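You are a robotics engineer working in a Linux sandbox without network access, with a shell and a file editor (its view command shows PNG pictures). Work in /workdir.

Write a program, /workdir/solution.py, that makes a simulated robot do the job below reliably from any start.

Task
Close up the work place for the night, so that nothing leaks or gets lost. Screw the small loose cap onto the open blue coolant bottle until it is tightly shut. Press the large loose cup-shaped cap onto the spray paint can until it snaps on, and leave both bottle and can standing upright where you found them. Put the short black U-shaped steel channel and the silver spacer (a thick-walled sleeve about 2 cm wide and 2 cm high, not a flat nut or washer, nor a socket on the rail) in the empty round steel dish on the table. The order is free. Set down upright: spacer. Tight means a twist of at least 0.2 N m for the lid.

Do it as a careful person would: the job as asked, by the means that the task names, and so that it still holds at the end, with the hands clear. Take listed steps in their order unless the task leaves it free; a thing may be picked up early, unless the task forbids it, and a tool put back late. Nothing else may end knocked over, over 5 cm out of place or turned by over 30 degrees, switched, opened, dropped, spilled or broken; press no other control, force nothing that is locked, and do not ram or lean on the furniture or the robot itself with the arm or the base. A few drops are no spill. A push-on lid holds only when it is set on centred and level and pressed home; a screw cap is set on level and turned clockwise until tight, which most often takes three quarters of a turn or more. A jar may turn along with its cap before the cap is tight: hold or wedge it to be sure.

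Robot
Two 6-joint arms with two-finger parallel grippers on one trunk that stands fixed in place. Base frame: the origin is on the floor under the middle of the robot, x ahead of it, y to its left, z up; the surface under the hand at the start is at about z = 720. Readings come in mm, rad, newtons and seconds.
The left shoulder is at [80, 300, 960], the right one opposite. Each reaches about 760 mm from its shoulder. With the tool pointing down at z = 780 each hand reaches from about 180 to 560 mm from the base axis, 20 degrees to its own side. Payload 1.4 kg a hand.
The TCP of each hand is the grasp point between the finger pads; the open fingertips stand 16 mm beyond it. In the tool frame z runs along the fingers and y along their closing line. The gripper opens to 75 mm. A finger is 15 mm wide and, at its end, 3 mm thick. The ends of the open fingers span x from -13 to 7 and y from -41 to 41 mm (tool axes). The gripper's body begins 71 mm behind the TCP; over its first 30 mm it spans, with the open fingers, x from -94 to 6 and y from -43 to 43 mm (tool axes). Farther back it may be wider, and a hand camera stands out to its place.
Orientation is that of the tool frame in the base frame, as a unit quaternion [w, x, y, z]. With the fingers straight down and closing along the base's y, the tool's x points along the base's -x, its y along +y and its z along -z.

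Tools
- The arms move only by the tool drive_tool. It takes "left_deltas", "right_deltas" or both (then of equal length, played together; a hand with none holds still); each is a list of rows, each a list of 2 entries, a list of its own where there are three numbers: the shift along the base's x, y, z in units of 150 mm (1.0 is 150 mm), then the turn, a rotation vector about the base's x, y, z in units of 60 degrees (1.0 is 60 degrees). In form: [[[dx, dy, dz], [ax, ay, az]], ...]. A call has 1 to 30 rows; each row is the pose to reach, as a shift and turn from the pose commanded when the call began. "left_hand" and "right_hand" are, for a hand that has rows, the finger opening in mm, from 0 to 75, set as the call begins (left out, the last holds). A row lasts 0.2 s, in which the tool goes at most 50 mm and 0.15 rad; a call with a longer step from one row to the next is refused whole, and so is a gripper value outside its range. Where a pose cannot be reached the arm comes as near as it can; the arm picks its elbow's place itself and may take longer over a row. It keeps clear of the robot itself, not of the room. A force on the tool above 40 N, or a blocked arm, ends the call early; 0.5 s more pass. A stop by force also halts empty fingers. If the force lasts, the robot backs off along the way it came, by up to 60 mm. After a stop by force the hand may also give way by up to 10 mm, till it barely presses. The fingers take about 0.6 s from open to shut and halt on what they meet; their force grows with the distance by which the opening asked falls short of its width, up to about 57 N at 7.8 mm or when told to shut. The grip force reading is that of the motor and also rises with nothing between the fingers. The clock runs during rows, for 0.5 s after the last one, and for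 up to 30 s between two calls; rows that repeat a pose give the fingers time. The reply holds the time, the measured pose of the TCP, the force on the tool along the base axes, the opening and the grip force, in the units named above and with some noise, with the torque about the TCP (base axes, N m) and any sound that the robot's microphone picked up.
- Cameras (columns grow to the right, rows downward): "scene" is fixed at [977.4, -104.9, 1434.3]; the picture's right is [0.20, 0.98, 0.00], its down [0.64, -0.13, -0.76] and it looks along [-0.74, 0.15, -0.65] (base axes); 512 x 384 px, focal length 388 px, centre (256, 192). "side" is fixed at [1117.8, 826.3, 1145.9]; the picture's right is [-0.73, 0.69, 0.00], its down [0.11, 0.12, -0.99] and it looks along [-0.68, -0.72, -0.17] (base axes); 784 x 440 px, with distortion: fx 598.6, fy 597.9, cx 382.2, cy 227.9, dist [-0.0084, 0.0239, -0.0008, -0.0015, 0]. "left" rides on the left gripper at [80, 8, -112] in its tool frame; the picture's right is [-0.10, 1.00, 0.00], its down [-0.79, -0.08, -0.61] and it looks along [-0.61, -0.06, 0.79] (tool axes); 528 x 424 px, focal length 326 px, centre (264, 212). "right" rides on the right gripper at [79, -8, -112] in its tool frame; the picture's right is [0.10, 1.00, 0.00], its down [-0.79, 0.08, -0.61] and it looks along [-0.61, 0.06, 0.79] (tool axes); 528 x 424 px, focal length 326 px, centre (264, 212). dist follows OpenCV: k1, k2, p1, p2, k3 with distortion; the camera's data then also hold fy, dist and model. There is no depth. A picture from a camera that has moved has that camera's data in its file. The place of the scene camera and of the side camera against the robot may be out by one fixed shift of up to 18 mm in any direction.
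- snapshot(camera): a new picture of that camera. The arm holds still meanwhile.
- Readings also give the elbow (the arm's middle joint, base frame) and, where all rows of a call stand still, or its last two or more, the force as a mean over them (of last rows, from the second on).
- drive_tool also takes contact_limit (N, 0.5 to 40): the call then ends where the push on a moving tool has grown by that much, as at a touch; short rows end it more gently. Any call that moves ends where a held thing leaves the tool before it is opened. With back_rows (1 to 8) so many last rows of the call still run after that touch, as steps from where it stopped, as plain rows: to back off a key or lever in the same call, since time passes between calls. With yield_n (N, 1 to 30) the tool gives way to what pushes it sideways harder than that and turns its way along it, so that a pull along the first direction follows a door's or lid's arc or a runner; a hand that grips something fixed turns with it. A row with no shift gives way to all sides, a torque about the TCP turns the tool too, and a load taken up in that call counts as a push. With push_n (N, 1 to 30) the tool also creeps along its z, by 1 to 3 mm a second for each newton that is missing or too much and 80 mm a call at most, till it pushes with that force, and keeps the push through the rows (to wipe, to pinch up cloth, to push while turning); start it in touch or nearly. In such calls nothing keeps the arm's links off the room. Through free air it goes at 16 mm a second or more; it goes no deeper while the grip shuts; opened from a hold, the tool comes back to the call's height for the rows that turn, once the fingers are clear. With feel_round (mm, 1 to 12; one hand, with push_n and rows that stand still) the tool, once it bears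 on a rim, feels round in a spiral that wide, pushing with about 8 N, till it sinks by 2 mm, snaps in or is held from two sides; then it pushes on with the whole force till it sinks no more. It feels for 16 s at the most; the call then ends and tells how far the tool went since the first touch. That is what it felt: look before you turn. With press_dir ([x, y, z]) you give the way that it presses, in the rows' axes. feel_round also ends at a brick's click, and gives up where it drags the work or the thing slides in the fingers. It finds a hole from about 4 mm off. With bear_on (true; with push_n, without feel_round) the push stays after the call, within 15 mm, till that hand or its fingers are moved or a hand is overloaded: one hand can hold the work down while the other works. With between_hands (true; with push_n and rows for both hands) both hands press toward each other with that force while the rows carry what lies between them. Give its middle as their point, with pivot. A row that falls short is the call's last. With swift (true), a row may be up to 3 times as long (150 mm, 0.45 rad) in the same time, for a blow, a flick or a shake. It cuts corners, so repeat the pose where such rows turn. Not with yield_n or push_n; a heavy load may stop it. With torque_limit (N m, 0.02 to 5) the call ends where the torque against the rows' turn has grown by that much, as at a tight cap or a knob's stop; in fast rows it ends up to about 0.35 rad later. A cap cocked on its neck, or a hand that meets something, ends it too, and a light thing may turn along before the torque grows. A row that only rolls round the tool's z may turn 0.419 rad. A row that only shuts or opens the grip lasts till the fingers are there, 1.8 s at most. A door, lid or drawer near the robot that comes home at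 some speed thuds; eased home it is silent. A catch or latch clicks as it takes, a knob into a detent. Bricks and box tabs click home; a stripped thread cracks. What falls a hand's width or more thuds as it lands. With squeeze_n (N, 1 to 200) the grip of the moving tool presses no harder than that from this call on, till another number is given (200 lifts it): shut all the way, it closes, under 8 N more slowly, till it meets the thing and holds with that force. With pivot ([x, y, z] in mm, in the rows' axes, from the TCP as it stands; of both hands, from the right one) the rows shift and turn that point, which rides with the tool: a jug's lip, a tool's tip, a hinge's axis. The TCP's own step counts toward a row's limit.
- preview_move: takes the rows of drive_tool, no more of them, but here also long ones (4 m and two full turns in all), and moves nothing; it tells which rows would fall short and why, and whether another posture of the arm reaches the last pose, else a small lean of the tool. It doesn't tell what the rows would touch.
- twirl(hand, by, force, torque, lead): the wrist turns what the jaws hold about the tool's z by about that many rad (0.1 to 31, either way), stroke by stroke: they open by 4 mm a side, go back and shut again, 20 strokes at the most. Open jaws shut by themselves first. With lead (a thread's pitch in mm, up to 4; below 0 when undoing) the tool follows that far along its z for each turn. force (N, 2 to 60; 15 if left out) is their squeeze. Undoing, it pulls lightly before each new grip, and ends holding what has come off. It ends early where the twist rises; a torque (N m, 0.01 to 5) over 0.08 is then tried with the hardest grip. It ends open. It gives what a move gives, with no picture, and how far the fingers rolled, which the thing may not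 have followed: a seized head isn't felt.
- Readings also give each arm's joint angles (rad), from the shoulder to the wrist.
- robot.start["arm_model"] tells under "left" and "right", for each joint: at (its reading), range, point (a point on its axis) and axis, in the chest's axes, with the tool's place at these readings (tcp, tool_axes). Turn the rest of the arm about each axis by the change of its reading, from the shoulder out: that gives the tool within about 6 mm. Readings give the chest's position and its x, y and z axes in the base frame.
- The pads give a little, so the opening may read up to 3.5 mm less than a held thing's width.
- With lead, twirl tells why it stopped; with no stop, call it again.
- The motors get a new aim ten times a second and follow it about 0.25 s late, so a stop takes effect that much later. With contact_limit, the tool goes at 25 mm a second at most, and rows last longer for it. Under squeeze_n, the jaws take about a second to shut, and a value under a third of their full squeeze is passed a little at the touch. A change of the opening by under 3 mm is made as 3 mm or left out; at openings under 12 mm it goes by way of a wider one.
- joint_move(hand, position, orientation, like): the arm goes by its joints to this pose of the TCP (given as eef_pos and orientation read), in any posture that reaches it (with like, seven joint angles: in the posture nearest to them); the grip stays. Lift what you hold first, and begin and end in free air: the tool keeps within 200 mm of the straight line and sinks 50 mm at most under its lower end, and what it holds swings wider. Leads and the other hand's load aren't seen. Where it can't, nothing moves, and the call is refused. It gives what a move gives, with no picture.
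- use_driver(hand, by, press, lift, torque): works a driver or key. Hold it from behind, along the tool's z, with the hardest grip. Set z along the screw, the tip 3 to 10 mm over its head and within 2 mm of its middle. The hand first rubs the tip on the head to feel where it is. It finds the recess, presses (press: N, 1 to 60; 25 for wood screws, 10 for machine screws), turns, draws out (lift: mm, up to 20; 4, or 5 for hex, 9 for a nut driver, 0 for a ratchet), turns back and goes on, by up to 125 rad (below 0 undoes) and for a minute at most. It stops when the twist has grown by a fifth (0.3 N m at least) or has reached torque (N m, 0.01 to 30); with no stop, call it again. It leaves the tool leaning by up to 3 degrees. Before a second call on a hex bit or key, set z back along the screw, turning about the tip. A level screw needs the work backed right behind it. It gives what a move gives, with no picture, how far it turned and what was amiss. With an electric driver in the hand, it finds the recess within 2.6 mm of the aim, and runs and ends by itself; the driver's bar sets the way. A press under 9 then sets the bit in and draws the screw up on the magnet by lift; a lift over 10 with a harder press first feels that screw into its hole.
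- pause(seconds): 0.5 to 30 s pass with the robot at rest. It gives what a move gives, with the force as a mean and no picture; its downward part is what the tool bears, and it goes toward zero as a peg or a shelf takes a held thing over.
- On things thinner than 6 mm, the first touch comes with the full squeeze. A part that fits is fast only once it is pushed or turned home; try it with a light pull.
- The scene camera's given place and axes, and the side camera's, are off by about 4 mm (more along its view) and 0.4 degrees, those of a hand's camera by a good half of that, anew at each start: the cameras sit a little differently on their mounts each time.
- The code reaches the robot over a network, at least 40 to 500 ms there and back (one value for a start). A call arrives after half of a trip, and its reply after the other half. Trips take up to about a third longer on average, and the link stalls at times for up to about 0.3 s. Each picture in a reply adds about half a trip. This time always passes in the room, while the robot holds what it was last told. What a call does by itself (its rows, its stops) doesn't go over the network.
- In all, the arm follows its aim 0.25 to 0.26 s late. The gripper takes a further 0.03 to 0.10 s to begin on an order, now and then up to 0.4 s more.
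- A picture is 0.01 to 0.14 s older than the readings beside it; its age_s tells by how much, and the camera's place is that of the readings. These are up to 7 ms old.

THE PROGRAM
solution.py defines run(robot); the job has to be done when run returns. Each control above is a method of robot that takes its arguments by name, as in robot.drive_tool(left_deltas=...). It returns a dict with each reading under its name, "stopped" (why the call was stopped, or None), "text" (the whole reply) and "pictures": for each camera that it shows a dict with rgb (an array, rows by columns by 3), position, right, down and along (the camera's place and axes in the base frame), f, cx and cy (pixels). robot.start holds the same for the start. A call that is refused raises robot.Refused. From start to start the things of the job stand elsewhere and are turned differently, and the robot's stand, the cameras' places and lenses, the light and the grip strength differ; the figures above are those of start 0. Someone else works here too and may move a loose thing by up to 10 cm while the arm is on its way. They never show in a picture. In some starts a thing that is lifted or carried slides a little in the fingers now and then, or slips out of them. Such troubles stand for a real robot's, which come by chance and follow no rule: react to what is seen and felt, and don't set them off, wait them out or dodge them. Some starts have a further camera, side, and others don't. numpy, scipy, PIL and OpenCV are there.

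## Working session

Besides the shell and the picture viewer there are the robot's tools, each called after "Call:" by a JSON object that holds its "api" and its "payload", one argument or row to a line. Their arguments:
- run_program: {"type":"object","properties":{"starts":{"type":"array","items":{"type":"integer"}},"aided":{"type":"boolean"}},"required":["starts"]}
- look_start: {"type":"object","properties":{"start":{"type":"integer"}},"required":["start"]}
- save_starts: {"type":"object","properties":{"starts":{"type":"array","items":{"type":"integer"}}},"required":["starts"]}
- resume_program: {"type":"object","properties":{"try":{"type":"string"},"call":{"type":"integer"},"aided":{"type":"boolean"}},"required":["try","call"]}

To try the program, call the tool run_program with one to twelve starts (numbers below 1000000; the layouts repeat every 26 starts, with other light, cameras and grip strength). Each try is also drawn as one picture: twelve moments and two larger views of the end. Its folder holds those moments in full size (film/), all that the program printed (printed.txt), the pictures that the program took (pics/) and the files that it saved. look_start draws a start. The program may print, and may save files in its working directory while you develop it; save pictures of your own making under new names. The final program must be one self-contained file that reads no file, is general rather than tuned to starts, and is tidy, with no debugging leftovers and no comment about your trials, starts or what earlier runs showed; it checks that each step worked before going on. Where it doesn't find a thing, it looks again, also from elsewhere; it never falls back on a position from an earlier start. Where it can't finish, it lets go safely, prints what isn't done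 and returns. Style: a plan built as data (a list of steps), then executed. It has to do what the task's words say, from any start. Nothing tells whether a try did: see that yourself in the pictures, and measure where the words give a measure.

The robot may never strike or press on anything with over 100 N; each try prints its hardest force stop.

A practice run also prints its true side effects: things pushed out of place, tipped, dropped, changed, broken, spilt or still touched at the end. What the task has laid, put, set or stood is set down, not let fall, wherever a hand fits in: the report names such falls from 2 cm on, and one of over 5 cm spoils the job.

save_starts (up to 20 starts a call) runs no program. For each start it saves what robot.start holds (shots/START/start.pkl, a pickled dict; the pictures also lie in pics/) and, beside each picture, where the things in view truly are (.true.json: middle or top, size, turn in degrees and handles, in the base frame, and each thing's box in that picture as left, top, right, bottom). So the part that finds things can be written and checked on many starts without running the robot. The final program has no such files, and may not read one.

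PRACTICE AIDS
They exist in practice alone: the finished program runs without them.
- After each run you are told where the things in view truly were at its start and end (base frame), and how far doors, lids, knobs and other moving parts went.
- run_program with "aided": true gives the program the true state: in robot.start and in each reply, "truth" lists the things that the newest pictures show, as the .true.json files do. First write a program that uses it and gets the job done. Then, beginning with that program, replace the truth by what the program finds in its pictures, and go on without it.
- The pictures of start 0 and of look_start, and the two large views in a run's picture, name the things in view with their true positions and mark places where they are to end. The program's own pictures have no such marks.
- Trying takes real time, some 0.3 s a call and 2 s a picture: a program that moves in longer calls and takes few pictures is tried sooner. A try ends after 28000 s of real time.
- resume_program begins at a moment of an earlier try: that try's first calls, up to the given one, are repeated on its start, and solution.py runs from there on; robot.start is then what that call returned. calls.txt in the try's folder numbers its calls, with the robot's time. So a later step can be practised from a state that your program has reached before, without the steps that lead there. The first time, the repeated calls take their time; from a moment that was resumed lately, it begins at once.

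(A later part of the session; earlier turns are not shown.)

```bash
cd /workdir; cat src/g_room.py src/h_plan.py
```

```text
# ---------------------------------------------------------------- the room: what is where, and ways through it

MARGIN = 25.0
LOOKOUTS = ((0, 220, 1020, 12), (-35, 280, 1020, 12), (-12, 380, 1020, 18))    # inward swing, reach, height, tilt
WORK_AREA = np.array([480.0, 0.0, TABLE]), 520
CHEST = np.array([[-100, -400, 815], [165, 400, 860]])
SURE = 0.55
DISH_FLOOR = 14.0
FOR_THE_DISH = ("channel", "spacer")


def lookout(hand, swing, reach, height, tilt):
    heading = SIDE[hand] * swing
    return Pose(np.r_[arm_base(hand)[:2], height] + rot_z(heading) @ [reach, 0, 0], aim(heading, tilt))


def standing(pose, height=TABLE):
    return Pose(np.r_[pose.p[:2], height], rot_z(pose.yaw))


def apart(one, other):
    return norm((one.p - other.p)[:2])


def within_reach(point):
    return point[0] > 240 and min(norm((point - arm_base(hand))[:2]) for hand in SIDE) < 720


class Room:
    """Knows where the things and the arms are, looks for things, and finds free ways for the arms."""

    def __init__(self, robot):
        self.link = Link(robot)
        self.arms = {hand: Arm(self.link, hand) for hand in SIDE}
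        self.places, self.shapes = {}, dict(SHAPES)
        self.first_places = {}
        self.scene_error = np.zeros(6)

    def other(self, arm):
        return self.arms["right" if arm.hand == "left" else "left"]

    # ---- pictures

    def take(self, camera):
        view = View(self.link.picture(camera))
        view.camera, view.given = camera, view.pose
        if camera in SIDE:
            arm = self.arms[camera]
            view.width = arm.width
            if arm.mount is None:
                arm.given_mount = arm.mount = arm.read.inverse() @ view.given
        self.correct(view)
        return view

    def correct(self, view):
        """Set the view's pose by the calibration and mask the gripper in it."""
        if view.camera == "scene":
            view.read, view.mount = view.given, Pose(np.zeros(3))
            view.pose = Pose(view.given.p + self.scene_error[3:], rot(self.scene_error[:3]) @ view.given.R)
            return
        arm = self.arms[view.camera]
        view.read, view.mount = view.given @ arm.given_mount.inverse(), arm.mount
        view.tool = as_it_is(arm.hand, view.read, arm.error)
        view.pose = view.tool @ arm.mount
        view.open[:] = 1
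        for body in fingers(view.width) + [GRIPPER_BODY]:
            view.cover(view.open, view.tool.out(body))

    def mask(self, view, name, point):
        """What the view shows of the surroundings of this point: not what things in front or loads hide."""
        mask, far = view.open.copy(), norm((point - view.pose.p)[:2])
        fronts = {other: (self.shapes[other], place) for other, place in self.places.items()
                  if norm((place.p - view.pose.p)[:2]) < far - 20 and norm((place.p - point)[:2]) > self.shapes[other].radius}
        for arm in self.arms.values():
            if arm.load:
                tool = view.tool if view.camera == arm.hand else arm.pose
                fronts[arm.load.name] = arm.load.shape, tool @ arm.load.pose
        fronts.pop(name, None)
        for shape, pose in fronts.values():
            for solid in shape.solids:
                view.cover(mask, pose.out(solid.points))
        return mask

    def hides(self, name, tool):
        """Whether something stands between the foot of this thing and the camera of a hand at this pose."""
        eye, point = tool.out(HAND_CAMERA), self.places[name].out(UP[None] * 4)
        return any(solid.hides(place.into(point), place.into(eye))[0]
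                   for other, place in self.places.items() if other != name for solid in self.shapes[other].solids)

    def sight(self, view, name, guess, reach, spread=(3, 0), count=3, shape=None, **options):
        """The best sightings of the thing around a guess; spread is how far its height and lean may be off."""
        shape, mask = shape or self.shapes[name], self.mask(view, name, guess.p)
        spread = [25, 25, spread[0], spread[1], spread[1], 15 if shape.period else 0]
        starts = view.search(shape, guess.p, reach, mask, count=count, **options)
        return sorted((view.fit(shape, pose, mask, spread) for pose in starts), key=lambda seen: -seen.merit)

    def find(self, name, views, shapes=None, least=0.5):
        """Search the table, and the dish for what belongs there, and note the place that the views agree on best."""
        self.places.pop(name, None)
        areas = [WORK_AREA]
        if name in FOR_THE_DISH and "dish" in self.places:
            areas.append((self.places["dish"].out(UP * DISH_FLOOR), 55))
        others, top = [pose.p for other, pose in self.places.items() if other != "dish"], least
        for shape, view, (centre, reach) in itertools.product(shapes or [self.shapes[name]], views, areas):
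            for seen in self.sight(view, name, Pose(centre), reach, count=6, shape=shape):
                if seen.merit < 0.45 or not within_reach(seen.pose.p) or any(
                        norm((seen.pose.p - other)[:2]) < 20 for other in others):
                    continue
                votes = [seen] + [self.recheck(other, name, shape, seen.pose) for other in views if other is not view]
                weights = np.array([soft(vote.shown, 0.3, 0.9) for vote in votes])
                agreement = (weights @ [vote.quality for vote in votes] + 0.1) / (weights.sum() + 0.25)
                agreement -= apart(seen.pose, self.first_places.get(name, seen.pose)) / 6000
                if agreement > top:
                    self.places[name], self.shapes[name], top = standing(seen.pose, centre[2]), shape, agreement
        return name in self.places

    def recheck(self, view, name, shape, pose):
        """What this view shows at a place that another view suggests."""
        found = self.sight(view, name, pose, 14, count=1, shape=shape, yaws=[pose.yaw])
        shown = view.score(shape, pose, np.zeros((1, 3)), self.mask(view, name, pose.p), 0)[1][0]
        return found[0] if found else Sighting(pose, 0.0, shown, None)

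    def tour(self):
        """Pictures from every lookout of both hands and, with the arms drawn back, from the fixed camera."""
        views = []
        for arm in self.arms.values():
            for spot in LOOKOUTS[::-1]:
                self.travel(arm, lookout(arm.hand, *spot))
                views.append(self.take(arm.hand))
        return [self.take("scene")] + views

    def survey(self):
        """Calibrate cameras and arms on the things themselves, and find them all."""
        views = self.tour()
        for arm in self.arms.values():
            shifts = [fingertip_shift(view, view.tool, view.width) for view in views if view.camera == arm.hand]
            arm.mount = arm.mount.shifted(-np.median([s for s in shifts if s is not None] or [np.zeros(3)], axis=0))
        for view in views:
            self.correct(view)
        self.places = {}
        for name in ("bottle", "can", "dish", "cap", "cup", "channel"):
            self.find(name, views[:1])
        for rough in (True, False):
            shots = []
            for view in views:
                wide = dict(reach=85, heights=(-25, 0, 25)) if rough and view.camera in SIDE else dict(reach=22, count=1)
                found = {name: self.sight(view, name, pose, spread=(30, 4), yaws=[pose.yaw], **wide)[:1]
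                         for name, pose in self.places.items()}
                shots.append((view.camera, view.read, view.mount, view.pose,
                              {name: s[0] for name, s in found.items() if s and s[0].quality > SURE and s[0].shown > 0.6}))
            errors, self.places = adjust(shots, self.places)
            self.scene_error = errors["scene"]
            for arm in self.arms.values():
                arm.error = errors[arm.hand]
            for view in views:
                self.correct(view)
            for name in SHAPES if rough else []:
                self.find(name, views)
        self.first_places = dict(self.places)

    def refind(self, name):
        """Find a thing that is not where it was, or not as it was, going round the lookouts."""
        self.places.pop(name, None)
        shapes = [SHAPES[name]] + TOPPLED[name] if name in TOPPLED else None
        if not any(self.find(name, self.tour(), shapes, least) for least in (0.48, 0.43)):
            raise Trouble(f"the {name} is nowhere to be seen")

    def glance(self):
        """See from the fixed camera whether someone has moved one of the large things."""
        view = self.take("scene")
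        for name in {"bottle", "can", "dish"} & set(self.places):
            for seen in self.sight(view, name, self.places[name], 125)[:1]:
                if seen.merit > 0.65 and apart(seen.pose, self.places[name]) > 25:
                    self.places[name] = standing(seen.pose)

    def where(self, name):
        if name not in self.places:
            self.refind(name)
        return self.places[name]

    def look(self, view, name, **options):
        """Measure a thing's place in a hand's picture; False if it does not show near where it was."""
        near = self.sight(view, name, self.places[name], 25, **options)
        found = [seen for seen in near[:1] if seen.quality > 0.5 and seen.shown > (0.2 if name in ("bottle", "can") else 0.3)]
        if not found:
            far = self.sight(view, name, self.places[name], 125, count=6)
            found = [seen for seen in far[:1] if seen.merit > 0.6]
        if found:
            self.places[name] = found[0].pose
        return bool(found)

    def look_at_load(self, arm):
        """Measure how the load sits in the fingers; it may have slid or swung between the pads."""
        view, load = self.take(arm.hand), arm.load
        shape, held = load.shape, view.tool @ load.pose
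        shifts = box(np.arange(-18, 18.1, 2), (0,), np.arange(-14, 28.1, 2)) @ view.tool.R.T
        found = []
        for swing in (0, -12, 12):
            start = held.turned(rot(swing * view.tool.R[:, 1]), view.tool.out(PINCH))
            match = view.score(shape, start, shifts, view.open, 2)[0]
            for guess in [start.shifted(shifts[match.argmax()])] + [start] * (swing == 0):
                seen = view.fit(shape, guess, view.open, [5, 5, 5, 3, 3, 3 if shape.period else 0])
                found.append((seen.quality - abs(swing) / 120 + 0.04 * (guess is start), seen))
        seen = max(found, key=lambda entry: entry[0])[1]
        if seen.quality > 0.5:
            load.pose = view.tool.inverse() @ seen.pose
        return view

    # ---- free ways

    def clearance(self, arm, pose, width=OPEN, load=None, ignore=(), places=None, other=None):
        """How far the arm at this pose stays from the things, the table and the other arm."""
        q = inverse(arm.hand, pose) if isinstance(pose, Pose) else pose
        balls = arm_balls(arm.hand, q, width, load)
        other = self.other(arm).balls() if other is None else other
        gaps = [norm(balls[:, None, :3] - other[:, :3]) - balls[:, 3:] - other[:, 3] - 10]
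        if "table" not in ignore:
            gaps.append(balls[:, 2] - balls[:, 3] - TABLE - 10)
        gaps.append((balls[:, 2] - balls[:, 3] - TABLE - 25)[balls[:, 3] > 18])
        beyond = np.maximum(balls[:-2, :3] - CHEST[1], CHEST[0] - balls[:-2, :3])
        gaps.append(norm(beyond.clip(0)) - balls[:-2, 3])
        for name, place in (places or self.places).items():
            if name in ignore or load and name == load.name:
                continue
            local = place.into(balls[:, :3])
            if name == "dish":
                wall = np.array([norm(local[:, :2]) - 54, local[:, 2]]).T
                slope = np.array([19.0, 42.0])
                gaps.append(norm(wall - np.outer(np.clip(wall @ slope / (slope @ slope), 0, 1), slope)) - balls[:, 3])
            else:
                gaps.append(self.shapes[name].distance(local) - balls[:, 3])
        return min(gap.min() for gap in gaps)

    def route(self, arm, goal):
        """Joint angles to pass on the shortest free way to the goal."""
        start, other = arm.goal, self.other(arm).balls()
        poses = [start, goal, lookout(arm.hand, *LOOKOUTS[0])]
        for end, rise, back, aside in itertools.product((start, goal), (0, 45, 110, 190, 270), (0, 70, 150), (0, -90, 90)):
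            heading = arm.heading_to(end.p)
            poses.append(end.shifted(rot_z(heading) @ [-back, aside, rise]))
            poses += [tool_at(poses[-1].p, heading, tilt) for tilt in (20, 45)]
        poses[2:] = [pose for pose in poses[2:] if pose.p[2] < 1120 and arm.reaches(pose)]
        nodes, tips = np.array([inverse(arm.hand, pose) for pose in poses]), np.array([pose.p for pose in poses])
        lengths = norm(tips[:, None] - tips) + 1.5 * abs(nodes[:, None] - nodes).max(2)
        gap = functools.partial(self.clearance, arm, width=arm.width, load=arm.load, other=other)
        at_ends = np.array([gap(nodes[0]), gap(nodes[1])])

        def clear(q):
            """The margin may shrink toward an end of the way that is itself close to something."""
            return gap(q) > min(MARGIN, *(at_ends - 3 + 0.15 * norm(forward(arm.hand, q).p - tips[:2])))

        usable = functools.cache(lambda j: clear(nodes[j]))
        queue, reached = [(0, 0, (0,))], set()
        for _ in range(20000):
            if not queue:
                break
            _, cost, way = heapq.heappop(queue)
            i, j = way[-2:] if len(way) > 1 else (0, 0)
            between = np.linspace(nodes[i], nodes[j], int(lengths[i, j] / 22) + 3)[1:-1]
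            if j in reached or not usable(j) or not all(clear(q) for q in between):
                continue
            if j == 1:
                return [arm.joints(poses[k]) for k in way[1:]]
            reached.add(j)
            for k in set(range(len(nodes))) - reached:
                total = cost + lengths[j, k] + 40
                heapq.heappush(queue, (total + lengths[k, 1], total, way + (k,)))
        raise Trouble(f"the {arm.hand} arm has no free way")

    def travel(self, arm, goal):
        for q in self.route(arm, goal):
            arm.swing(q)

    def park(self, arm):
        spot = lookout(arm.hand, *LOOKOUTS[0])
        if norm(arm.goal.p - spot.p) > 12:
            self.travel(arm, spot)


# ---------------------------------------------------------------- choosing poses

TILTS = (10, 15, 20, 25, 30, 35, 40)
INWARD_TILTS = (-23, -30)
DETOUR = 400            # the cost of having to take a thing once more
CAN_SEAT = 148.0        # the height of the cup's rim when it is on
NECK_TOP = 223.0        # the height of the cap's rim when it rests on the neck,
NECK_SEAT = 208.0       # and when it has sunk onto the thread
STROKE = 90.0
HOLDS = ((70, 110, 15), (80, 125, 15), (88, 135, 15), (60, 95, 24), (70, 110, 28), (50, 80, 36))    # tilt, height, back


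class Grasp(collections.namedtuple("Grasp", "arm grip heading tilt lean opening")):
    def pose(self, place):
        height = self.grip.height + 0.4 * self.opening * abs(np.sin(self.lean * DEG)) + min(self.tilt, 0) / 5.5
        return tool_at(place.out(UP * height), self.heading, self.tilt, self.lean)


def tilt_for(load):
    """The tool's tilt at which the load is upright."""
    return np.arctan2(-load.pose.R[0, 2], -load.pose.R[2, 2]) / DEG


def holding(load, foot, heading, tilt=None):
    """The tool's pose that has the load's foot at this point; with no tilt given, the load is upright."""
    R = aim(heading, tilt_for(load) if tilt is None else tilt)
    return Pose(foot - R @ load.pose.p, R)


@functools.cache
def load_for(name, shape, tilt, square=90):
    """How a thing sits in the fingers when it is taken squarely at this tilt."""
    return Load(name, shape, tool_at(UP * shape.grip.height, square, tilt).inverse())


def righted(load):
    """A load that was taken up lying, as the upright thing; a sleeve may stand on either end."""
    shape, pose = SHAPES[load.name], load.pose @ load.shape.upright
    ends = [pose, pose @ Pose(UP * shape.height, rot_x(180))] if load.name == "spacer" else [pose]
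    return min((Load(load.name, shape, end) for end in ends), key=lambda upright: abs(tilt_for(upright)))


def cheapest(options, cost):
    """Of the options, each an effort and a choice, the one with the least effort plus cost, with that sum."""
    best = np.inf, None
    for effort, choice in sorted(options, key=lambda option: option[0]):
        if effort >= best[0]:
            break
        best = min(best, (effort + cost(choice), choice), key=lambda option: option[0])
    return best


def needed(option, what):
    if option[0] == np.inf:
        raise Trouble(f"there is no way to {what}")
    return option[1]


class Planner:
    """Chooses poses that are within reach and clear of things. Each method gives a cost and its choice."""

    def __init__(self, room):
        self.room = room
        self.left, self.right = room.arms["left"], room.arms["right"]
        self.tried = collections.defaultdict(list)      # by thing, the grasps that were begun

    def cost(self, arm, poses, want=25, need=4, **options):
        """How awkward these poses are for the arm: infinite if one is out of reach or too close to something."""
        room = min(joint_room(arm.joints(pose)) for pose in poses)
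        if room < 1:
            return np.inf
        gap = min(self.room.clearance(arm, pose, **options) for pose in poses)
        if gap < need:
            return np.inf
        return 2 * max(8 - room, 0) + 1.5 * max(want - gap, 0) + 8 * max(4 - room, 0) + 6 * max(need + 4 - gap, 0)

    def grasp(self, name, onward, arms=None, tilts=TILTS, places=None):
        """How to take a thing from above; onward is the cost of going on with it, by arm and load."""
        place, shape, onward = (places or self.room.places)[name], self.room.shapes[name], functools.cache(onward)
        grip, options = shape.grip, []
        for arm, tilt, lean, opening in itertools.product(arms or self.room.arms.values(), tilts, grip.leans, grip.openings):
            radial = arm.heading_to(place.p)
            turns = [(wrap(place.yaw + square + skew - radial), square, skew) for square in (90, -90)
                     for skew in grip.skews if opening == grip.openings[0] or not skew]
            effort = abs(tilt - 20) / 2 + 1.7 * abs(lean) + 0.7 * (grip.openings[0] - opening)
            options += [(effort + abs(turn) / 8 + abs(skew), (Grasp(arm, grip, radial + turn, tilt, lean, opening), square))
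                        for turn, square, skew in turns or [(turn, 90, 0) for turn in range(-105, 106, 15)]]

        def cost(choice):
            grasp, square = choice
            pose = grasp.pose(place)
            here = self.cost(grasp.arm, [pose, pose.shifted(55 * UP)], width=grasp.opening,
                             ignore=(name, "table"), places=places)
            if here == np.inf:
                return here
            blind = sum(self.room.hides(name, pose.shifted(rise * UP)) for rise in (27, 55))
            again = sum(old.arm is grasp.arm and abs(old.heading - grasp.heading) < 20 for old in self.tried[name])
            return here + 20 * blind + 8 * again + onward(grasp.arm, load_for(name, shape, grasp.tilt, square))

        total, choice = cheapest(options, cost)
        return total, choice and choice[0]

    def setting_cost(self, arm, load, foot, attitude, **options):
        pose = holding(load, foot, *attitude)
        return self.cost(arm, [pose, pose.shifted(60 * UP)], load=load, width=load.shape.grip.width + 12, **options)

    def dish_spot(self, arm, load):
        """Where to set the load into the dish: the offset from its middle, and the hand's heading and tilt."""
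        dish = self.room.where("dish")
        radial, tilt = arm.heading_to(dish.p), tilt_for(load)
        if load.name == "channel":      # lengthwise along the far wall, which leaves the most room
            spots = [(abs(turn) / 10 + min(24 - far, 25) * 1.5 + tip, far, turn, turn, tip)
                     for turn in range(-80, 81, 20) for far in (24, 17, -24) for tip in (0, 6, 12)]
        else:
            spots = [(abs(turn) / 15 + distance / 8 + 3 * tip, distance, direction, turn, tip) for direction in range(0, 360, 30)
                     for distance in (14, 24, 33) for turn in (0, -25, 25, -55, 55) for tip in (0, 6)]
        options = [(effort, (rot_z(radial + direction) @ [distance, 0, 0] + UP * DISH_FLOOR, (radial + turn, tilt + tip)))
                   for effort, distance, direction, turn, tip in spots]
        return cheapest(options, lambda spot: self.setting_cost(
            arm, load, dish.p + spot[0], spot[1], want=14, need=1, ignore=("table",)))

    def table_spot(self, arm, load):
        """Where to set the load on the table, between the places where things stood; with heading and tilt."""
        came_from, corners = self.room.places[load.name].p, [place.p for place in self.room.first_places.values()]
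        feet = [came_from] + [one + part * (other - one) for one, other in itertools.permutations(corners, 2)
                              for part in (0.25, 0.5)]
        upright = tilt_for(load)
        tilts = {np.clip(upright, *limits) for limits in ((-30, 40), (-23, 33))}
        options = [(norm(foot - came_from) / 10 + abs(turn) / 15 + abs(tilt - upright),
                    (np.r_[foot[:2], TABLE], (arm.heading_to(foot) + turn, tilt)))
                   for foot in feet for turn in range(-90, 91, 30) for tilt in tilts if abs(tilt - upright) < 30]

        def cost(spot):
            foot, (heading, tilt) = spot
            tilts = (tilt, TILTS[-1]) if load.shape.upright else (tilt,)    # what lies must be taken again, aslant
            return sum(self.setting_cost(arm, load, foot, (heading, tilt), ignore=("table",)) for tilt in tilts)

        return cheapest(options, cost)

    def righting(self, arm, load):
        """As what to set down a thing that was taken up lying: upright, or else lying where there is more room."""
        return cheapest([(0, righted(load)), (DETOUR, load)], lambda choice: self.table_spot(arm, choice)[0])

    def vantage(self, arm, pose, away=55):
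        """A pose about so far behind this one, from which the hand's camera sees what is under it."""
        back = rot_z(bearing(pose.R[:, 1]) - 90) @ [-1, 0, 0]
        options = [((1 - part) * away + rise / 3, pose.shifted(part * away * back + rise * UP))
                   for part in (1, 0.75, 0.5, 0) for rise in (0, 25)]
        return cheapest(options, lambda choice: self.cost(arm, [choice], load=arm.load, width=arm.width))[1] or pose

    def over_top(self, arm, top, heading):
        """Where to hold the load for a look at the top of a tall thing; the more the hand slants, the farther back."""
        return self.vantage(arm, holding(arm.load, top, heading), max(3.5 * (tilt_for(arm.load) - 20), 0))

    def over_can(self, arm, load):
        """The heading at which to hold the cup on the can."""
        can = self.room.where("can")

        def cost(heading):
            pose = holding(load, can.out(UP * CAN_SEAT), heading)
            return self.cost(arm, [pose, pose.shifted(75 * UP)], ignore=("can", "cup"))

        return cheapest([(abs(turn) / 5, arm.heading_to(can.p) + turn) for turn in range(-60, 61, 20)], cost)

    def hold(self, bottle, load):
        """How the right hand holds the bottle by its narrow side while the left turns the cap: pose and way in."""
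        places = dict(self.room.places, bottle=bottle)
        heading = self.right.heading_to(bottle.p)
        heading += wrap(bottle.yaw - heading, 180)
        inward = rot_z(heading) @ [1, 0, 0]
        options = [(abs(tilt - 70) / 4 + back - 15, (tool_at(bottle.p + UP * height - back * inward, heading, tilt), inward))
                   for tilt, height, back in HOLDS]
        parked = arm_balls("left", inverse("left", lookout("left", *LOOKOUTS[0])), OPEN)

        def cost(choice):
            here = self.cost(self.right, [choice[0], choice[0].shifted(-90 * inward)], need=10,
                             ignore=("bottle", "cap"), places=places, other=parked)
            return here if here == np.inf else here + self.stroke(bottle, load, choice[0])[0]

        return cheapest(options, cost)

    def stroke(self, bottle, load, hold):
        """The heading at which the left hand begins each turn of the cap."""
        other = arm_balls("right", inverse("right", hold), 57)

        def cost(heading):
            poses = [holding(load, bottle.out(UP * NECK_SEAT), heading - k * STROKE) for k in np.linspace(0, 1, 4)]
            return self.cost(self.left, poses + [poses[0].shifted(60 * UP)], want=20, need=2, width=68,
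                             ignore=("bottle", "cap"), other=other)

        radial = self.left.heading_to(bottle.p)
        return cheapest([(abs(turn - STROKE / 2) / 8, radial + turn) for turn in range(-15, 76, 15)], cost)

    def cap_grasp(self, bottle):
        return self.grasp("cap", lambda arm, load: self.hold(bottle, load)[0], [self.left],
                          places=dict(self.room.places, bottle=bottle))

    def cap_regrasp(self):
        """How the left hand takes the cap that is already on the bottle, to go on turning it."""
        bottle = self.room.where("bottle")
        tilt = needed(cheapest([(abs(tilt - 20), tilt) for tilt in TILTS],
                               lambda tilt: self.hold(bottle, load_for("cap", SHAPES["cap"], tilt))[0]), "hold the bottle")
        load = load_for("cap", SHAPES["cap"], tilt)
        total, heading = self.stroke(bottle, load, self.hold(bottle, load)[1][0])
        return total, Grasp(self.left, CAPPED_BOTTLE.grip, heading, tilt, 0, CAPPED_BOTTLE.grip.openings[0])

    def carry(self, start, end):
        """How the left hand takes the bottle by its top to bring it from one pose to another."""
        grip, turn = self.room.shapes["bottle"].grip, wrap(end.yaw - start.yaw, 180)
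        heading = self.left.heading_to((start.p + end.p) / 2) - turn / 2
        options = [(abs(tilt - 20) / 2 + abs(lead) / 8, Grasp(self.left, grip, heading + lead, tilt, 0, grip.openings[0]))
                   for tilt in (15, 20, 25, 35) for lead in (-30, 0, 30)]

        def cost(grasp):
            poses = [grasp._replace(heading=grasp.heading + k * turn).pose(start.shifted(k * (end.p - start.p)))
                     for k in (0, 0.5, 1)]
            return self.cost(self.left, poses + [poses[0].shifted(55 * UP)], ignore=("bottle", "cap"))

        return cheapest(options, cost)

    def working_spot(self):
        """Where the bottle should stand to be capped: where it is, if both arms can work there."""
        bottle, _ = self.room.where("bottle"), self.room.where("cap")
        safe_x = min(bottle.p[0], min(pose.p[0] for pose in self.room.first_places.values()) + 40)
        options = [(0, bottle)]
        for dx, dy, skew in itertools.product((0, -40, -80, 40), (0, -35, -70, -110, -160), (0, -20, 20)):
            point = bottle.p + [dx, dy, 0]
            turn = wrap(self.right.heading_to(point) + skew - bottle.yaw, 180)
            if point[0] >= safe_x:
                options.append((45 + np.hypot(dx, dy) / 6 + abs(turn) / 8 + abs(skew) / 4,
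                                Pose(point, rot_z(bottle.yaw + turn))))

        def cost(spot):
            moving = 0 if spot is bottle else self.way_cost(bottle, spot) + self.carry(bottle, spot)[0]
            if moving == np.inf or all(self.hold(spot, load_for("cap", SHAPES["cap"], tilt))[0] == np.inf for tilt in (20, 35)):
                return np.inf
            return moving + self.cap_grasp(spot)[0]

        return cheapest(options, cost)

    def way_cost(self, start, end):
        """The cost of the bottle's passing close to other things between two poses."""
        foot = loft((10, 59, 28, 3.5), (45, 59, 28, 3.5))
        gap = min((self.room.shapes[name].distance(place.into(start.toward(end, k).out(foot))).min()
                   for name, place in self.room.places.items() if name != "bottle" for k in (0.25, 0.5, 0.75, 1)), default=np.inf)
        return 2 * max(25 - gap, 0) if gap > 8 else np.inf
```

```bash
cd /workdir; cat src/a_geom.py src/b_shapes.py src/c_vision.py
```

```text
"""Close up the work place: fill the dish, cap the spray can, screw the coolant bottle shut.

Lengths are in mm, angles in degrees unless a name or a comment says otherwise.
"""
import collections
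import functools
import heapq
import itertools

import cv2
import numpy as np
from scipy.optimize import least_squares
from scipy.spatial import ConvexHull
from scipy.spatial.transform import Rotation

TABLE = 720.0
UP = np.array([0.0, 0.0, 1.0])
SIDE = {"left": 1, "right": -1}
DEG = np.pi / 180


class Trouble(Exception):
    """A step could not be done or did not work."""


# ---------------------------------------------------------------- geometry

def rot_x(angle):
    c, s = np.cos(angle * DEG), np.sin(angle * DEG)
    return np.array([[1, 0, 0], [0, c, -s], [0, s, c]])


def rot_y(angle):
    c, s = np.cos(angle * DEG), np.sin(angle * DEG)
    return np.array([[c, 0, s], [0, 1, 0], [-s, 0, c]])


def rot_z(angle):
    c, s = np.cos(angle * DEG), np.sin(angle * DEG)
    return np.array([[c, -s, 0], [s, c, 0], [0, 0, 1]])


def rot(vector):
    return cv2.Rodrigues(np.asarray(vector, float) * DEG)[0]


def rot_vector(matrix):
    return Rotation.from_matrix(matrix).as_rotvec() / DEG


def norm(vector):
    return np.linalg.norm(vector, axis=-1)


def bearing(vector):
    return np.arctan2(vector[1], vector[0]) / DEG


def wrap(angle, period=360):
    return (angle + period / 2) % period - period / 2


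class Pose:
    """A place and an orientation."""

    def __init__(self, p, R=np.eye(3)):
        self.p, self.R = np.array(p, float), R

    def __matmul__(self, other):
        return Pose(self.out(other.p), self.R @ other.R)

    def inverse(self):
        return Pose(-self.p @ self.R, self.R.T)

    def out(self, points):
        return points @ self.R.T + self.p

    def into(self, points):
        return (points - self.p) @ self.R

    def shifted(self, shift):
        return Pose(self.p + shift, self.R)

    def turned(self, turn, centre):
        return Pose(centre + turn @ (self.p - centre), turn @ self.R)

    def toward(self, other, part):
        turn = rot(part * rot_vector(other.R @ self.R.T))
        return Pose(self.p + part * (other.p - self.p), turn @ self.R)

    @property
    def yaw(self):
        return bearing(self.R[:, 0])

    @property
    def lean(self):
        return np.arccos(np.clip(self.R[2, 2], -1, 1)) / DEG


# ---------------------------------------------------------------- shapes

def box(xs, ys, zs):
    return np.array(list(itertools.product(xs, ys, zs)), float)


def loft(*sections):
    """Points on superellipses, each given as height, half length, half width and exponent."""
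    angle = (np.arange(32) + 0.5) * np.pi / 16
    circle = np.c_[np.cos(angle), np.sin(angle)]
    return np.vstack([np.c_[circle * [a, b] / np.linalg.norm(circle, n, axis=1)[:, None], np.full(32, z)]
                      for z, a, b, n in sections])


def lathe(*profile):
    return loft(*[(z, r, r, 2) for z, r in profile])


# Where and how a thing is gripped. Skews are the turns allowed from closing along its x; a round thing has none.
Grip = collections.namedtuple("Grip", "height width openings squeeze leans skews", defaults=(30, (0,), ()))


class Solid:
    """A convex body with its faces and edges."""

    def __init__(self, points):
        hull = ConvexHull(points)
        self.points = points[hull.vertices]
        self.planes = np.unique(hull.equations.round(4), axis=0)
        ends, faces = [], []
        for i, neighbours in enumerate(hull.neighbors):
            for k, j in enumerate(neighbours):
                pair = hull.equations[[i, j], :3]
                if j > i and pair[0] @ pair[1] < 0.99999:
                    ends.append(points[np.delete(hull.simplices[i], k)])
                    faces.append(pair)
        self.ends, self.faces = np.array(ends), np.array(faces)
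        self.sharp = (self.faces[:, 0] * self.faces[:, 1]).sum(1) < 0.5

    def edges(self, eye):
        """The edges that show from the eye, and which of them are on the silhouette."""
        front = (self.faces * (eye - self.ends[:, :1])).sum(2) > 0
        rim = front[:, 0] != front[:, 1]
        shown = rim | (self.sharp & front[:, 0])
        return self.ends[shown], rim[shown]

    def hides(self, points, eye):
        depth = points @ self.planes[:, :3].T + self.planes[:, 3] + 0.2
        rate = (eye - points) @ self.planes[:, :3].T + 1e-9
        cut = -depth / rate
        return np.where(rate < 0, cut, 0).max(1).clip(0) < np.where(rate > 0, cut, 1).min(1)


class Shape:
    """A thing made of convex bodies; its origin is the middle of its foot."""

    def __init__(self, bodies, colour, spots, share=0.7, period=0, inner=0.5, grip=None):
        self.solids = [Solid(points) for points in bodies]
        self.points = np.vstack([solid.points for solid in self.solids])
        self.height = self.points[:, 2].max()
        self.radius = norm(self.points[:, :2]).max()
        self.colour, self.spots, self.share = colour, spots, share    # so many of the spots have this colour
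        self.period = period    # the turn after which it looks the same; 0 if it is round
        self.inner = inner      # the weight of edges within the silhouette
        self.grip = grip
        self.upright = None     # of a toppled thing: the pose that its upright shape has in this frame

    def toppled(self, turn, period, grip):
        """The same thing resting on another side."""
        points = self.points @ turn.T
        move = Pose(-np.r_[(points.max(0) + points.min(0))[:2] / 2, points[:, 2].min()], turn)
        shape = Shape([move.out(solid.points) for solid in self.solids], self.colour, move.out(self.spots),
                      self.share, period, self.inner, grip)
        shape.upright = move
        return shape

    def distance(self, points):
        return np.min([(points @ solid.planes[:, :3].T + solid.planes[:, 3]).max(1) for solid in self.solids], axis=0)

    def outline(self, eye, count):
        """Evenly spread points on the visible edges, with their directions and weights."""
        parts = [solid.edges(eye) for solid in self.solids]
        ends, rim = (np.concatenate(column) for column in zip(*parts))
        owner = np.repeat(np.arange(len(parts)), [len(part[1]) for part in parts])
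        along, ray = ends[:, 1] - ends[:, 0], ends[:, 0] - eye
        length = norm(np.cross(along, ray)) / norm(ray) ** 2 * (rim | (self.inner > 0))
        total = np.cumsum(length)
        at = (np.arange(count) + 0.5) / count * total[-1]
        i = np.searchsorted(total, at)
        points = ends[i, 1] - along[i] * ((total[i] - at) / length[i])[:, None]
        keep = np.ones(count, bool)
        for k, solid in enumerate(self.solids if len(parts) > 1 else []):
            keep &= (owner[i] == k) | ~solid.hides(points, eye)
        i = i[keep]
        return points[keep], along[i] / norm(along[i])[:, None], np.where(rim[i], 1.0, self.inner)


class Bowl(Shape):
    """An open dish; the edge of its floor shows as far as the wall does not hide it."""

    def __init__(self, floor, *arguments, **options):
        super().__init__(*arguments, **options)
        self.floor = floor

    def outline(self, eye, count):
        angle = np.linspace(0, 2 * np.pi, count // 2, endpoint=False)
        along = np.c_[-np.sin(angle), np.cos(angle), 0 * angle]
        ring = np.cross(along, UP) * self.floor[1] + UP * self.floor[0]
        mouth = ring + (eye - ring) * (self.height - self.floor[0]) / (eye[2] - self.floor[0])
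        shown = norm(mouth[:, :2]) < self.radius - 4
        inside = ring[shown], along[shown], np.full(shown.sum(), 1.5)
        return tuple(np.concatenate(pair) for pair in zip(super().outline(eye, count), inside))


LEANS = (0, -11, 11, -19, 19)
BOTTLE = loft((0, 55.8, 24.4, 3.5), (5, 58.8, 27.4, 3.5), (146, 59.3, 27.9, 3.5), (162, 54.8, 26, 3),
              (172, 44, 23, 2.6), (186, 29, 20.5, 2.2), (199, 17, 16.5, 2))
CAN = [lathe((2, 31.8), (146, 31.8)), lathe((146, 31.7), (158, 25.6), (166, 17)),
       lathe((164, 16), (169.5, 16)), lathe((168, 7.2), (178.5, 7))]
CAP = lathe((0, 19.3), (20, 19.3), (21.5, 17.8))
CAN_FROM_ABOVE = Shape(CAN, "any", lathe((158, 20))[::8])
NECK = Shape([lathe((200, 16.4), (214.6, 16.3))], "blue", box((-7, 7), (-7, 7), (210,)), inner=1.0)
CAPPED_BOTTLE = Shape([BOTTLE, CAP + 205 * UP], "red", box((-8, 8), (-8, 8), (212, 221)), period=180,
                      grip=Grip(221, 40, (68,)))
SHAPES = {
    "bottle": Shape([BOTTLE, lathe((198, 16.4), (214.6, 16.3))], "blue", box((-14, 14), (0,), (155, 175, 190)),
                    period=180, grip=Grip(216, 34, (64,))),
    "can": Shape(CAN, "blue", lathe((139, 32))[::2], share=0.3),
    "dish": Bowl((13, 63), [lathe((0, 55.5), (42, 74.4))], "grey", lathe((20, 45))[::4], inner=1.0),
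    "cap": Shape([CAP], "red", box((-8, 8), (-8, 8), (6, 16)), inner=0, grip=Grip(17, 40, (68, 56))),
    "cup": Shape([lathe((0, 32.4), (46, 30.5), (50, 29.6), (51.5, 27.5))], "plain", box((-14, 14), (-14, 14), (14, 38)),
                 grip=Grip(38, 66, (75,), 40)),
    "channel": Shape([box((-24, -22), (-17, 17), (0, 26)), box((22, 24), (-17, 17), (0, 26)),
                      box((-23, 23), (-17, 17), (0, 2))], "dark", box((-23, 23), (-9, 9), (8, 18)),
                     share=0.5, period=180, grip=Grip(19, 48, (72, 62), 30, LEANS, (0, -14, 14))),
    "spacer": Shape([lathe((0, 9.9), (20, 9.9)), lathe((-0.1, 3.3), (20.1, 3.3))], "grey", box((-4, 4), (-4, 4), (6, 14)),
                    inner=1.0, grip=Grip(17, 20, (50, 36), 25, LEANS)),
}
TOPPLED = {
    "channel": [SHAPES["channel"].toppled(rot_x(180), 180, SHAPES["channel"].grip),
                SHAPES["channel"].toppled(rot_x(90), 360, SHAPES["channel"].grip._replace(height=22)),
                SHAPES["channel"].toppled(rot_z(90) @ rot_y(90), 360, Grip(40, 34, (64, 52), 30, LEANS, (0,)))],
    "spacer": [SHAPES["spacer"].toppled(rot_x(90), 180, Grip(17, 20, (50, 36), 25, (0,), (0,)))],
}


def fingers(width):
    """The tips and the roots of both fingers, as convex bodies in the tool frame."""
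    waist = box((-25, 6), (0, 9.5), (-9,))
    tip = np.vstack([box((0, 6.3), (0, 4.3), (16,)), waist])
    root = np.vstack([waist, box((-78, 6), (0, 30), (-58, -72))])
    return [(body + [0, width / 2, 0]) * [1, side, 1] for body in (tip, root) for side in (1, -1)]


GRIPPER_BODY = box((-94, 6), (-55, 55), (-66, -101))


# ---------------------------------------------------------------- vision

def soft(value, low, high):
    return np.clip((value - low) / (high - low), 0, 1)


class View:
    """One picture: where it was taken from, its edges, its colours and what is hidden in it."""

    def __init__(self, picture):
        self.pose = Pose(picture["position"], np.array([picture[k] for k in ("right", "down", "along")]).T)
        self.f, self.centre = picture["f"], np.array([picture["cx"], picture["cy"]], float)
        rgb = cv2.GaussianBlur(picture["rgb"].astype(np.float32), (0, 0), 0.7)
        grey = rgb[(np.ptp(rgb, axis=2) < 0.25 * rgb.max(2)) & (rgb.mean(2) > np.percentile(rgb.mean(2), 50))]
        self.rgb = rgb / np.median(grey if len(grey) else rgb.reshape(-1, 3), axis=0).clip(1)
        self.open = np.ones(rgb.shape[:2], np.uint8)
        self.fields = {}

    def project(self, points):
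        local = self.pose.into(points)
        return local[..., :2] / np.maximum(local[..., 2:], 1.0) * self.f + self.centre

    def cover(self, mask, points, margin=2):
        points = points[self.pose.into(points)[:, 2] > 5]
        if len(points):
            hull = cv2.convexHull(self.project(points).clip(-9000, 9000).astype(np.int32))
            cv2.fillConvexPoly(mask, hull, 0)
            cv2.polylines(mask, [hull], True, 0, 2 * margin + 1)

    @staticmethod
    def sample(image, pixels):
        """The picture's values at these places; zero outside it."""
        flat = pixels.astype(np.float32).reshape(-1, pixels.shape[-2], 2) - 0.5
        values = [cv2.remap(image, flat[i:i + 30000], None, cv2.INTER_LINEAR) for i in range(0, len(flat), 30000)]
        return np.concatenate(values).reshape(pixels.shape[:-1] + image.shape[2:])

    def gradients(self, blur):
        """The colours' structure tensor against the local brightness: two parts for direction, one for strength."""
        if blur not in self.fields:
            image = cv2.GaussianBlur(self.rgb, (0, 0), blur) if blur else self.rgb
            light = cv2.GaussianBlur(self.rgb.mean(2), (0, 0), 6)[..., None] + 0.15
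            gx, gy = (cv2.Scharr(image, -1, *order, scale=(1 + blur) / 32) / light for order in ((1, 0), (0, 1)))
            self.fields[blur] = np.dstack([part.mean(2) for part in (gx * gx - gy * gy, 2 * gx * gy, gx * gx + gy * gy)])
        return self.fields[blur]

    def edges(self, blur):
        """How clearly an edge runs at each pixel and which way, whatever its contrast."""
        if ("edges", blur) not in self.fields:
            tensor = cv2.GaussianBlur(self.gradients(blur), (0, 0), 0.6 + 0.5 * blur)
            self.fields["edges", blur] = tensor[..., :2] / (tensor[..., 2:] + 0.016 ** 2)
        return self.fields["edges", blur]

    def colour(self, name):
        if name not in self.fields:
            r, g, b = cv2.split(self.rgb)
            top = self.rgb.max(2) + 0.05
            grey = 1 - soft(np.ptp(self.rgb, axis=2) / top, 0.18, 0.33)
            self.fields.update(
                red=soft((r - g) / top, 0.2, 0.4) * (1 - soft((g - b) / (r - g).clip(0.02), 0.15, 0.35)),
                blue=soft((b - r) / top, 0.15, 0.35) * soft((b - g) / top, 0.05, 0.2),
                any=np.ones_like(top),
                dark=1 - soft(top, 0.5, 0.8),
                grey=grey * soft(top, 0.2, 0.35),
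                plain=grey * soft(top, 0.3, 0.45) * (1 - soft(np.sqrt(self.gradients(0)[..., 2]), 0.025, 0.06)))
        return self.fields[name]

    def trace(self, shape, pose, count):
        """The shape's visible edges: points in the room, their pixels, normals and weights."""
        points, along, weight = shape.outline(pose.into(self.pose.p), count)
        pixels = self.project(pose.out(points))
        tangent = self.project(pose.out(points + 0.2 * along)) - pixels
        normal = tangent[:, ::-1] * [1, -1] / (norm(tangent)[:, None] + 1e-9)
        return pose.out(points), pixels, normal, weight

    def size(self, shape, pose):
        """About how many pixels the shape is across."""
        return np.sqrt(2 * shape.radius * max(shape.height, shape.radius)) * self.f / norm(pose.p - self.pose.p)

    def score(self, shape, pose, shifts, mask, blur, count=48):
        """How well the shape, shifted by each of these, fits edges and colours; and how much of it shows."""
        points, _, normal, weight = self.trace(shape, pose, count)
        pixels = self.project(points + shifts[:, None])
        double = np.c_[normal[:, 0] ** 2 - normal[:, 1] ** 2, 2 * normal[:, 0] * normal[:, 1]]
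        shown = self.sample(mask, pixels) * (weight / weight.sum())
        match = ((self.sample(self.edges(blur), pixels) * double).sum(2) * shown).sum(1)
        shown = shown.sum(1)
        pixels = self.project(pose.out(shape.spots) + shifts[:, None])
        seen = self.sample(mask, pixels)
        hue = ((self.sample(self.colour(shape.colour), pixels) * seen).sum(1) + 0.1) / (seen.sum(1) + 0.2)
        return match / np.maximum(shown, 0.3) * soft(hue, 0, shape.share), shown

    def search(self, shape, centre, reach, mask, heights=(0,), yaws=None, count=4):
        """The likeliest poses of the standing shape within reach of the centre."""
        if yaws is None:
            yaws = np.arange(0, shape.period, 12) if shape.period else [0]
        cells = int(np.ceil(reach / 45))
        width = 2 * reach / cells
        found = []
        for cell in itertools.product((np.arange(cells) + 0.5) * width - reach, repeat=2):
            middle = Pose(centre + np.r_[cell, 0])
            pixel, size = self.project(middle.out(UP * shape.height / 2)), self.size(shape, middle)
            spare = (width + shape.radius) * self.f / norm(middle.p - self.pose.p)
            if norm(np.array(cell)) > reach + width / 2 or (abs(pixel - self.centre) > self.centre + spare).any():
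                continue
            blur = 0 if size < 30 else 1 if size < 60 else 2 if size < 110 else 4
            steps = int(np.ceil(width / ((2 + blur) * norm(middle.p - self.pose.p) / self.f)))
            line = ((np.arange(steps) + 0.5) / steps - 0.5) * width
            shifts = box(line, line, heights)
            hue = self.sample(self.colour(shape.colour), self.project(middle.out(shape.spots) + shifts[:, None]))
            shifts = shifts[hue.max(1) > 0.3]
            for yaw in yaws if len(shifts) else []:
                pose = Pose(middle.p, rot_z(yaw))
                match, shown = self.score(shape, pose, shifts, mask, blur)
                match *= np.sqrt(shown)
                found += [(match[i], pose.shifted(shifts[i])) for i in np.argsort(-match)[:20]]
        best = []
        for match, pose in sorted(found, key=lambda entry: -entry[0]):
            if len(best) < count and match > 0.15 and all(
                    norm(self.project(pose.p) - self.project(other.p)) > 0.12 * self.size(shape, pose) + 2
                    or abs(wrap(pose.yaw - other.yaw, 180)) > 30 for other in best):
                best.append(pose)
        return best

    def offsets(self, pixels, normal, span):
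        """How far along each normal the nearest clear edge lies, and how clear it is."""
        steps = np.arange(-span - 1, span + 1.1, 0.5)
        tensor = self.sample(self.gradients(0), pixels[:, None] + steps[:, None] * normal[:, None])
        nx, ny = normal[:, :1], normal[:, 1:]
        aligned = tensor[..., 0] * (nx * nx - ny * ny) + tensor[..., 1] * 2 * nx * ny
        strength = np.sqrt(aligned.clip(0))
        before, here, after = strength[:, :-2], strength[:, 1:-1], strength[:, 2:]
        merit = (here >= before) * (here > after) * np.sqrt(here) * np.exp(-0.5 * (steps[1:-1] / span) ** 2)
        pick = np.arange(len(pixels)), merit.argmax(1)
        vertex = 0.25 * (after[pick] - before[pick]) / (2 * here[pick] - before[pick] - after[pick] + 1e-9)
        clear = here[pick] ** 2 / (tensor[:, 1:-1, 2][pick] + 0.012 ** 2) * (merit[pick] > 0)
        return steps[1:-1][pick[1]] + vertex.clip(-0.5, 0.5), clear

    def fit(self, shape, start, mask, spread, span=None):
        """Move the shape onto the picture's edges. Spread is how far it may shift and turn, in its own axes."""
        pose, state, axes = start, np.zeros(6), np.kron(np.eye(2), start.R)
        prior = axes @ np.diag(np.maximum(spread, 1e-3) ** -2.0) @ axes.T
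        size = self.size(shape, pose)
        span = span or 2 + size / 25
        for span in np.geomspace(span, 1.5, 5).repeat(2):
            points, pixels, normal, weight = self.trace(shape, pose, int(np.clip(3 * size, 50, 260)))
            offset, clear = self.offsets(pixels, normal, span)
            weight = weight * self.sample(mask, pixels[None])[0]
            moves = [np.tile(axis, (len(points), 1)) for axis in np.eye(3)]
            moves += [np.cross(axis * DEG, points - pose.out(UP * shape.height / 2)) for axis in np.eye(3)]
            slope = np.array([((self.project(points + 0.1 * m) - pixels) * normal).sum(1) * 10 for m in moves]).T
            step = np.zeros(6)
            for _ in range(3):
                trust = weight * clear / (1 + ((offset - slope @ step) / (0.4 * span)) ** 2) ** 2
                trust *= 30 / len(points) / 0.5 ** 2
                information = slope.T @ (slope * trust[:, None])
                step = np.linalg.solve(information + prior, slope.T @ (trust * offset) - prior @ state)
            state += step
            pose = start.turned(rot(state[3:]), start.out(UP * shape.height / 2)).shifted(state[:3])
        support = (weight * clear * np.exp(-0.5 * (offset / (0.8 + size / 200)) ** 2)).sum() / max(weight.sum(), 1)
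        match, shown = self.score(shape, pose, np.zeros((1, 3)), mask, 0 if size < 60 else 1, 120)
        return Sighting(pose, np.sqrt(support * max(match[0], 0)), shown[0], information)

    def slide(self, shape, pose, shifts, mask, spread, blur=2):
        """Fit the shape, beginning at the best of these shifts."""
        match = self.score(shape, pose, shifts, mask, blur, 96)[0]
        return self.fit(shape, pose.shifted(shifts[match.argmax()]), mask, spread)


class Sighting:
    """A thing as one picture shows it."""

    def __init__(self, pose, quality, shown, information):
        self.pose, self.quality, self.shown = pose, quality, shown
        self.information = information    # about the shift and the turn of its middle

    @property
    def merit(self):
        return self.quality * min(self.shown / 0.8, 1) ** 0.4
```

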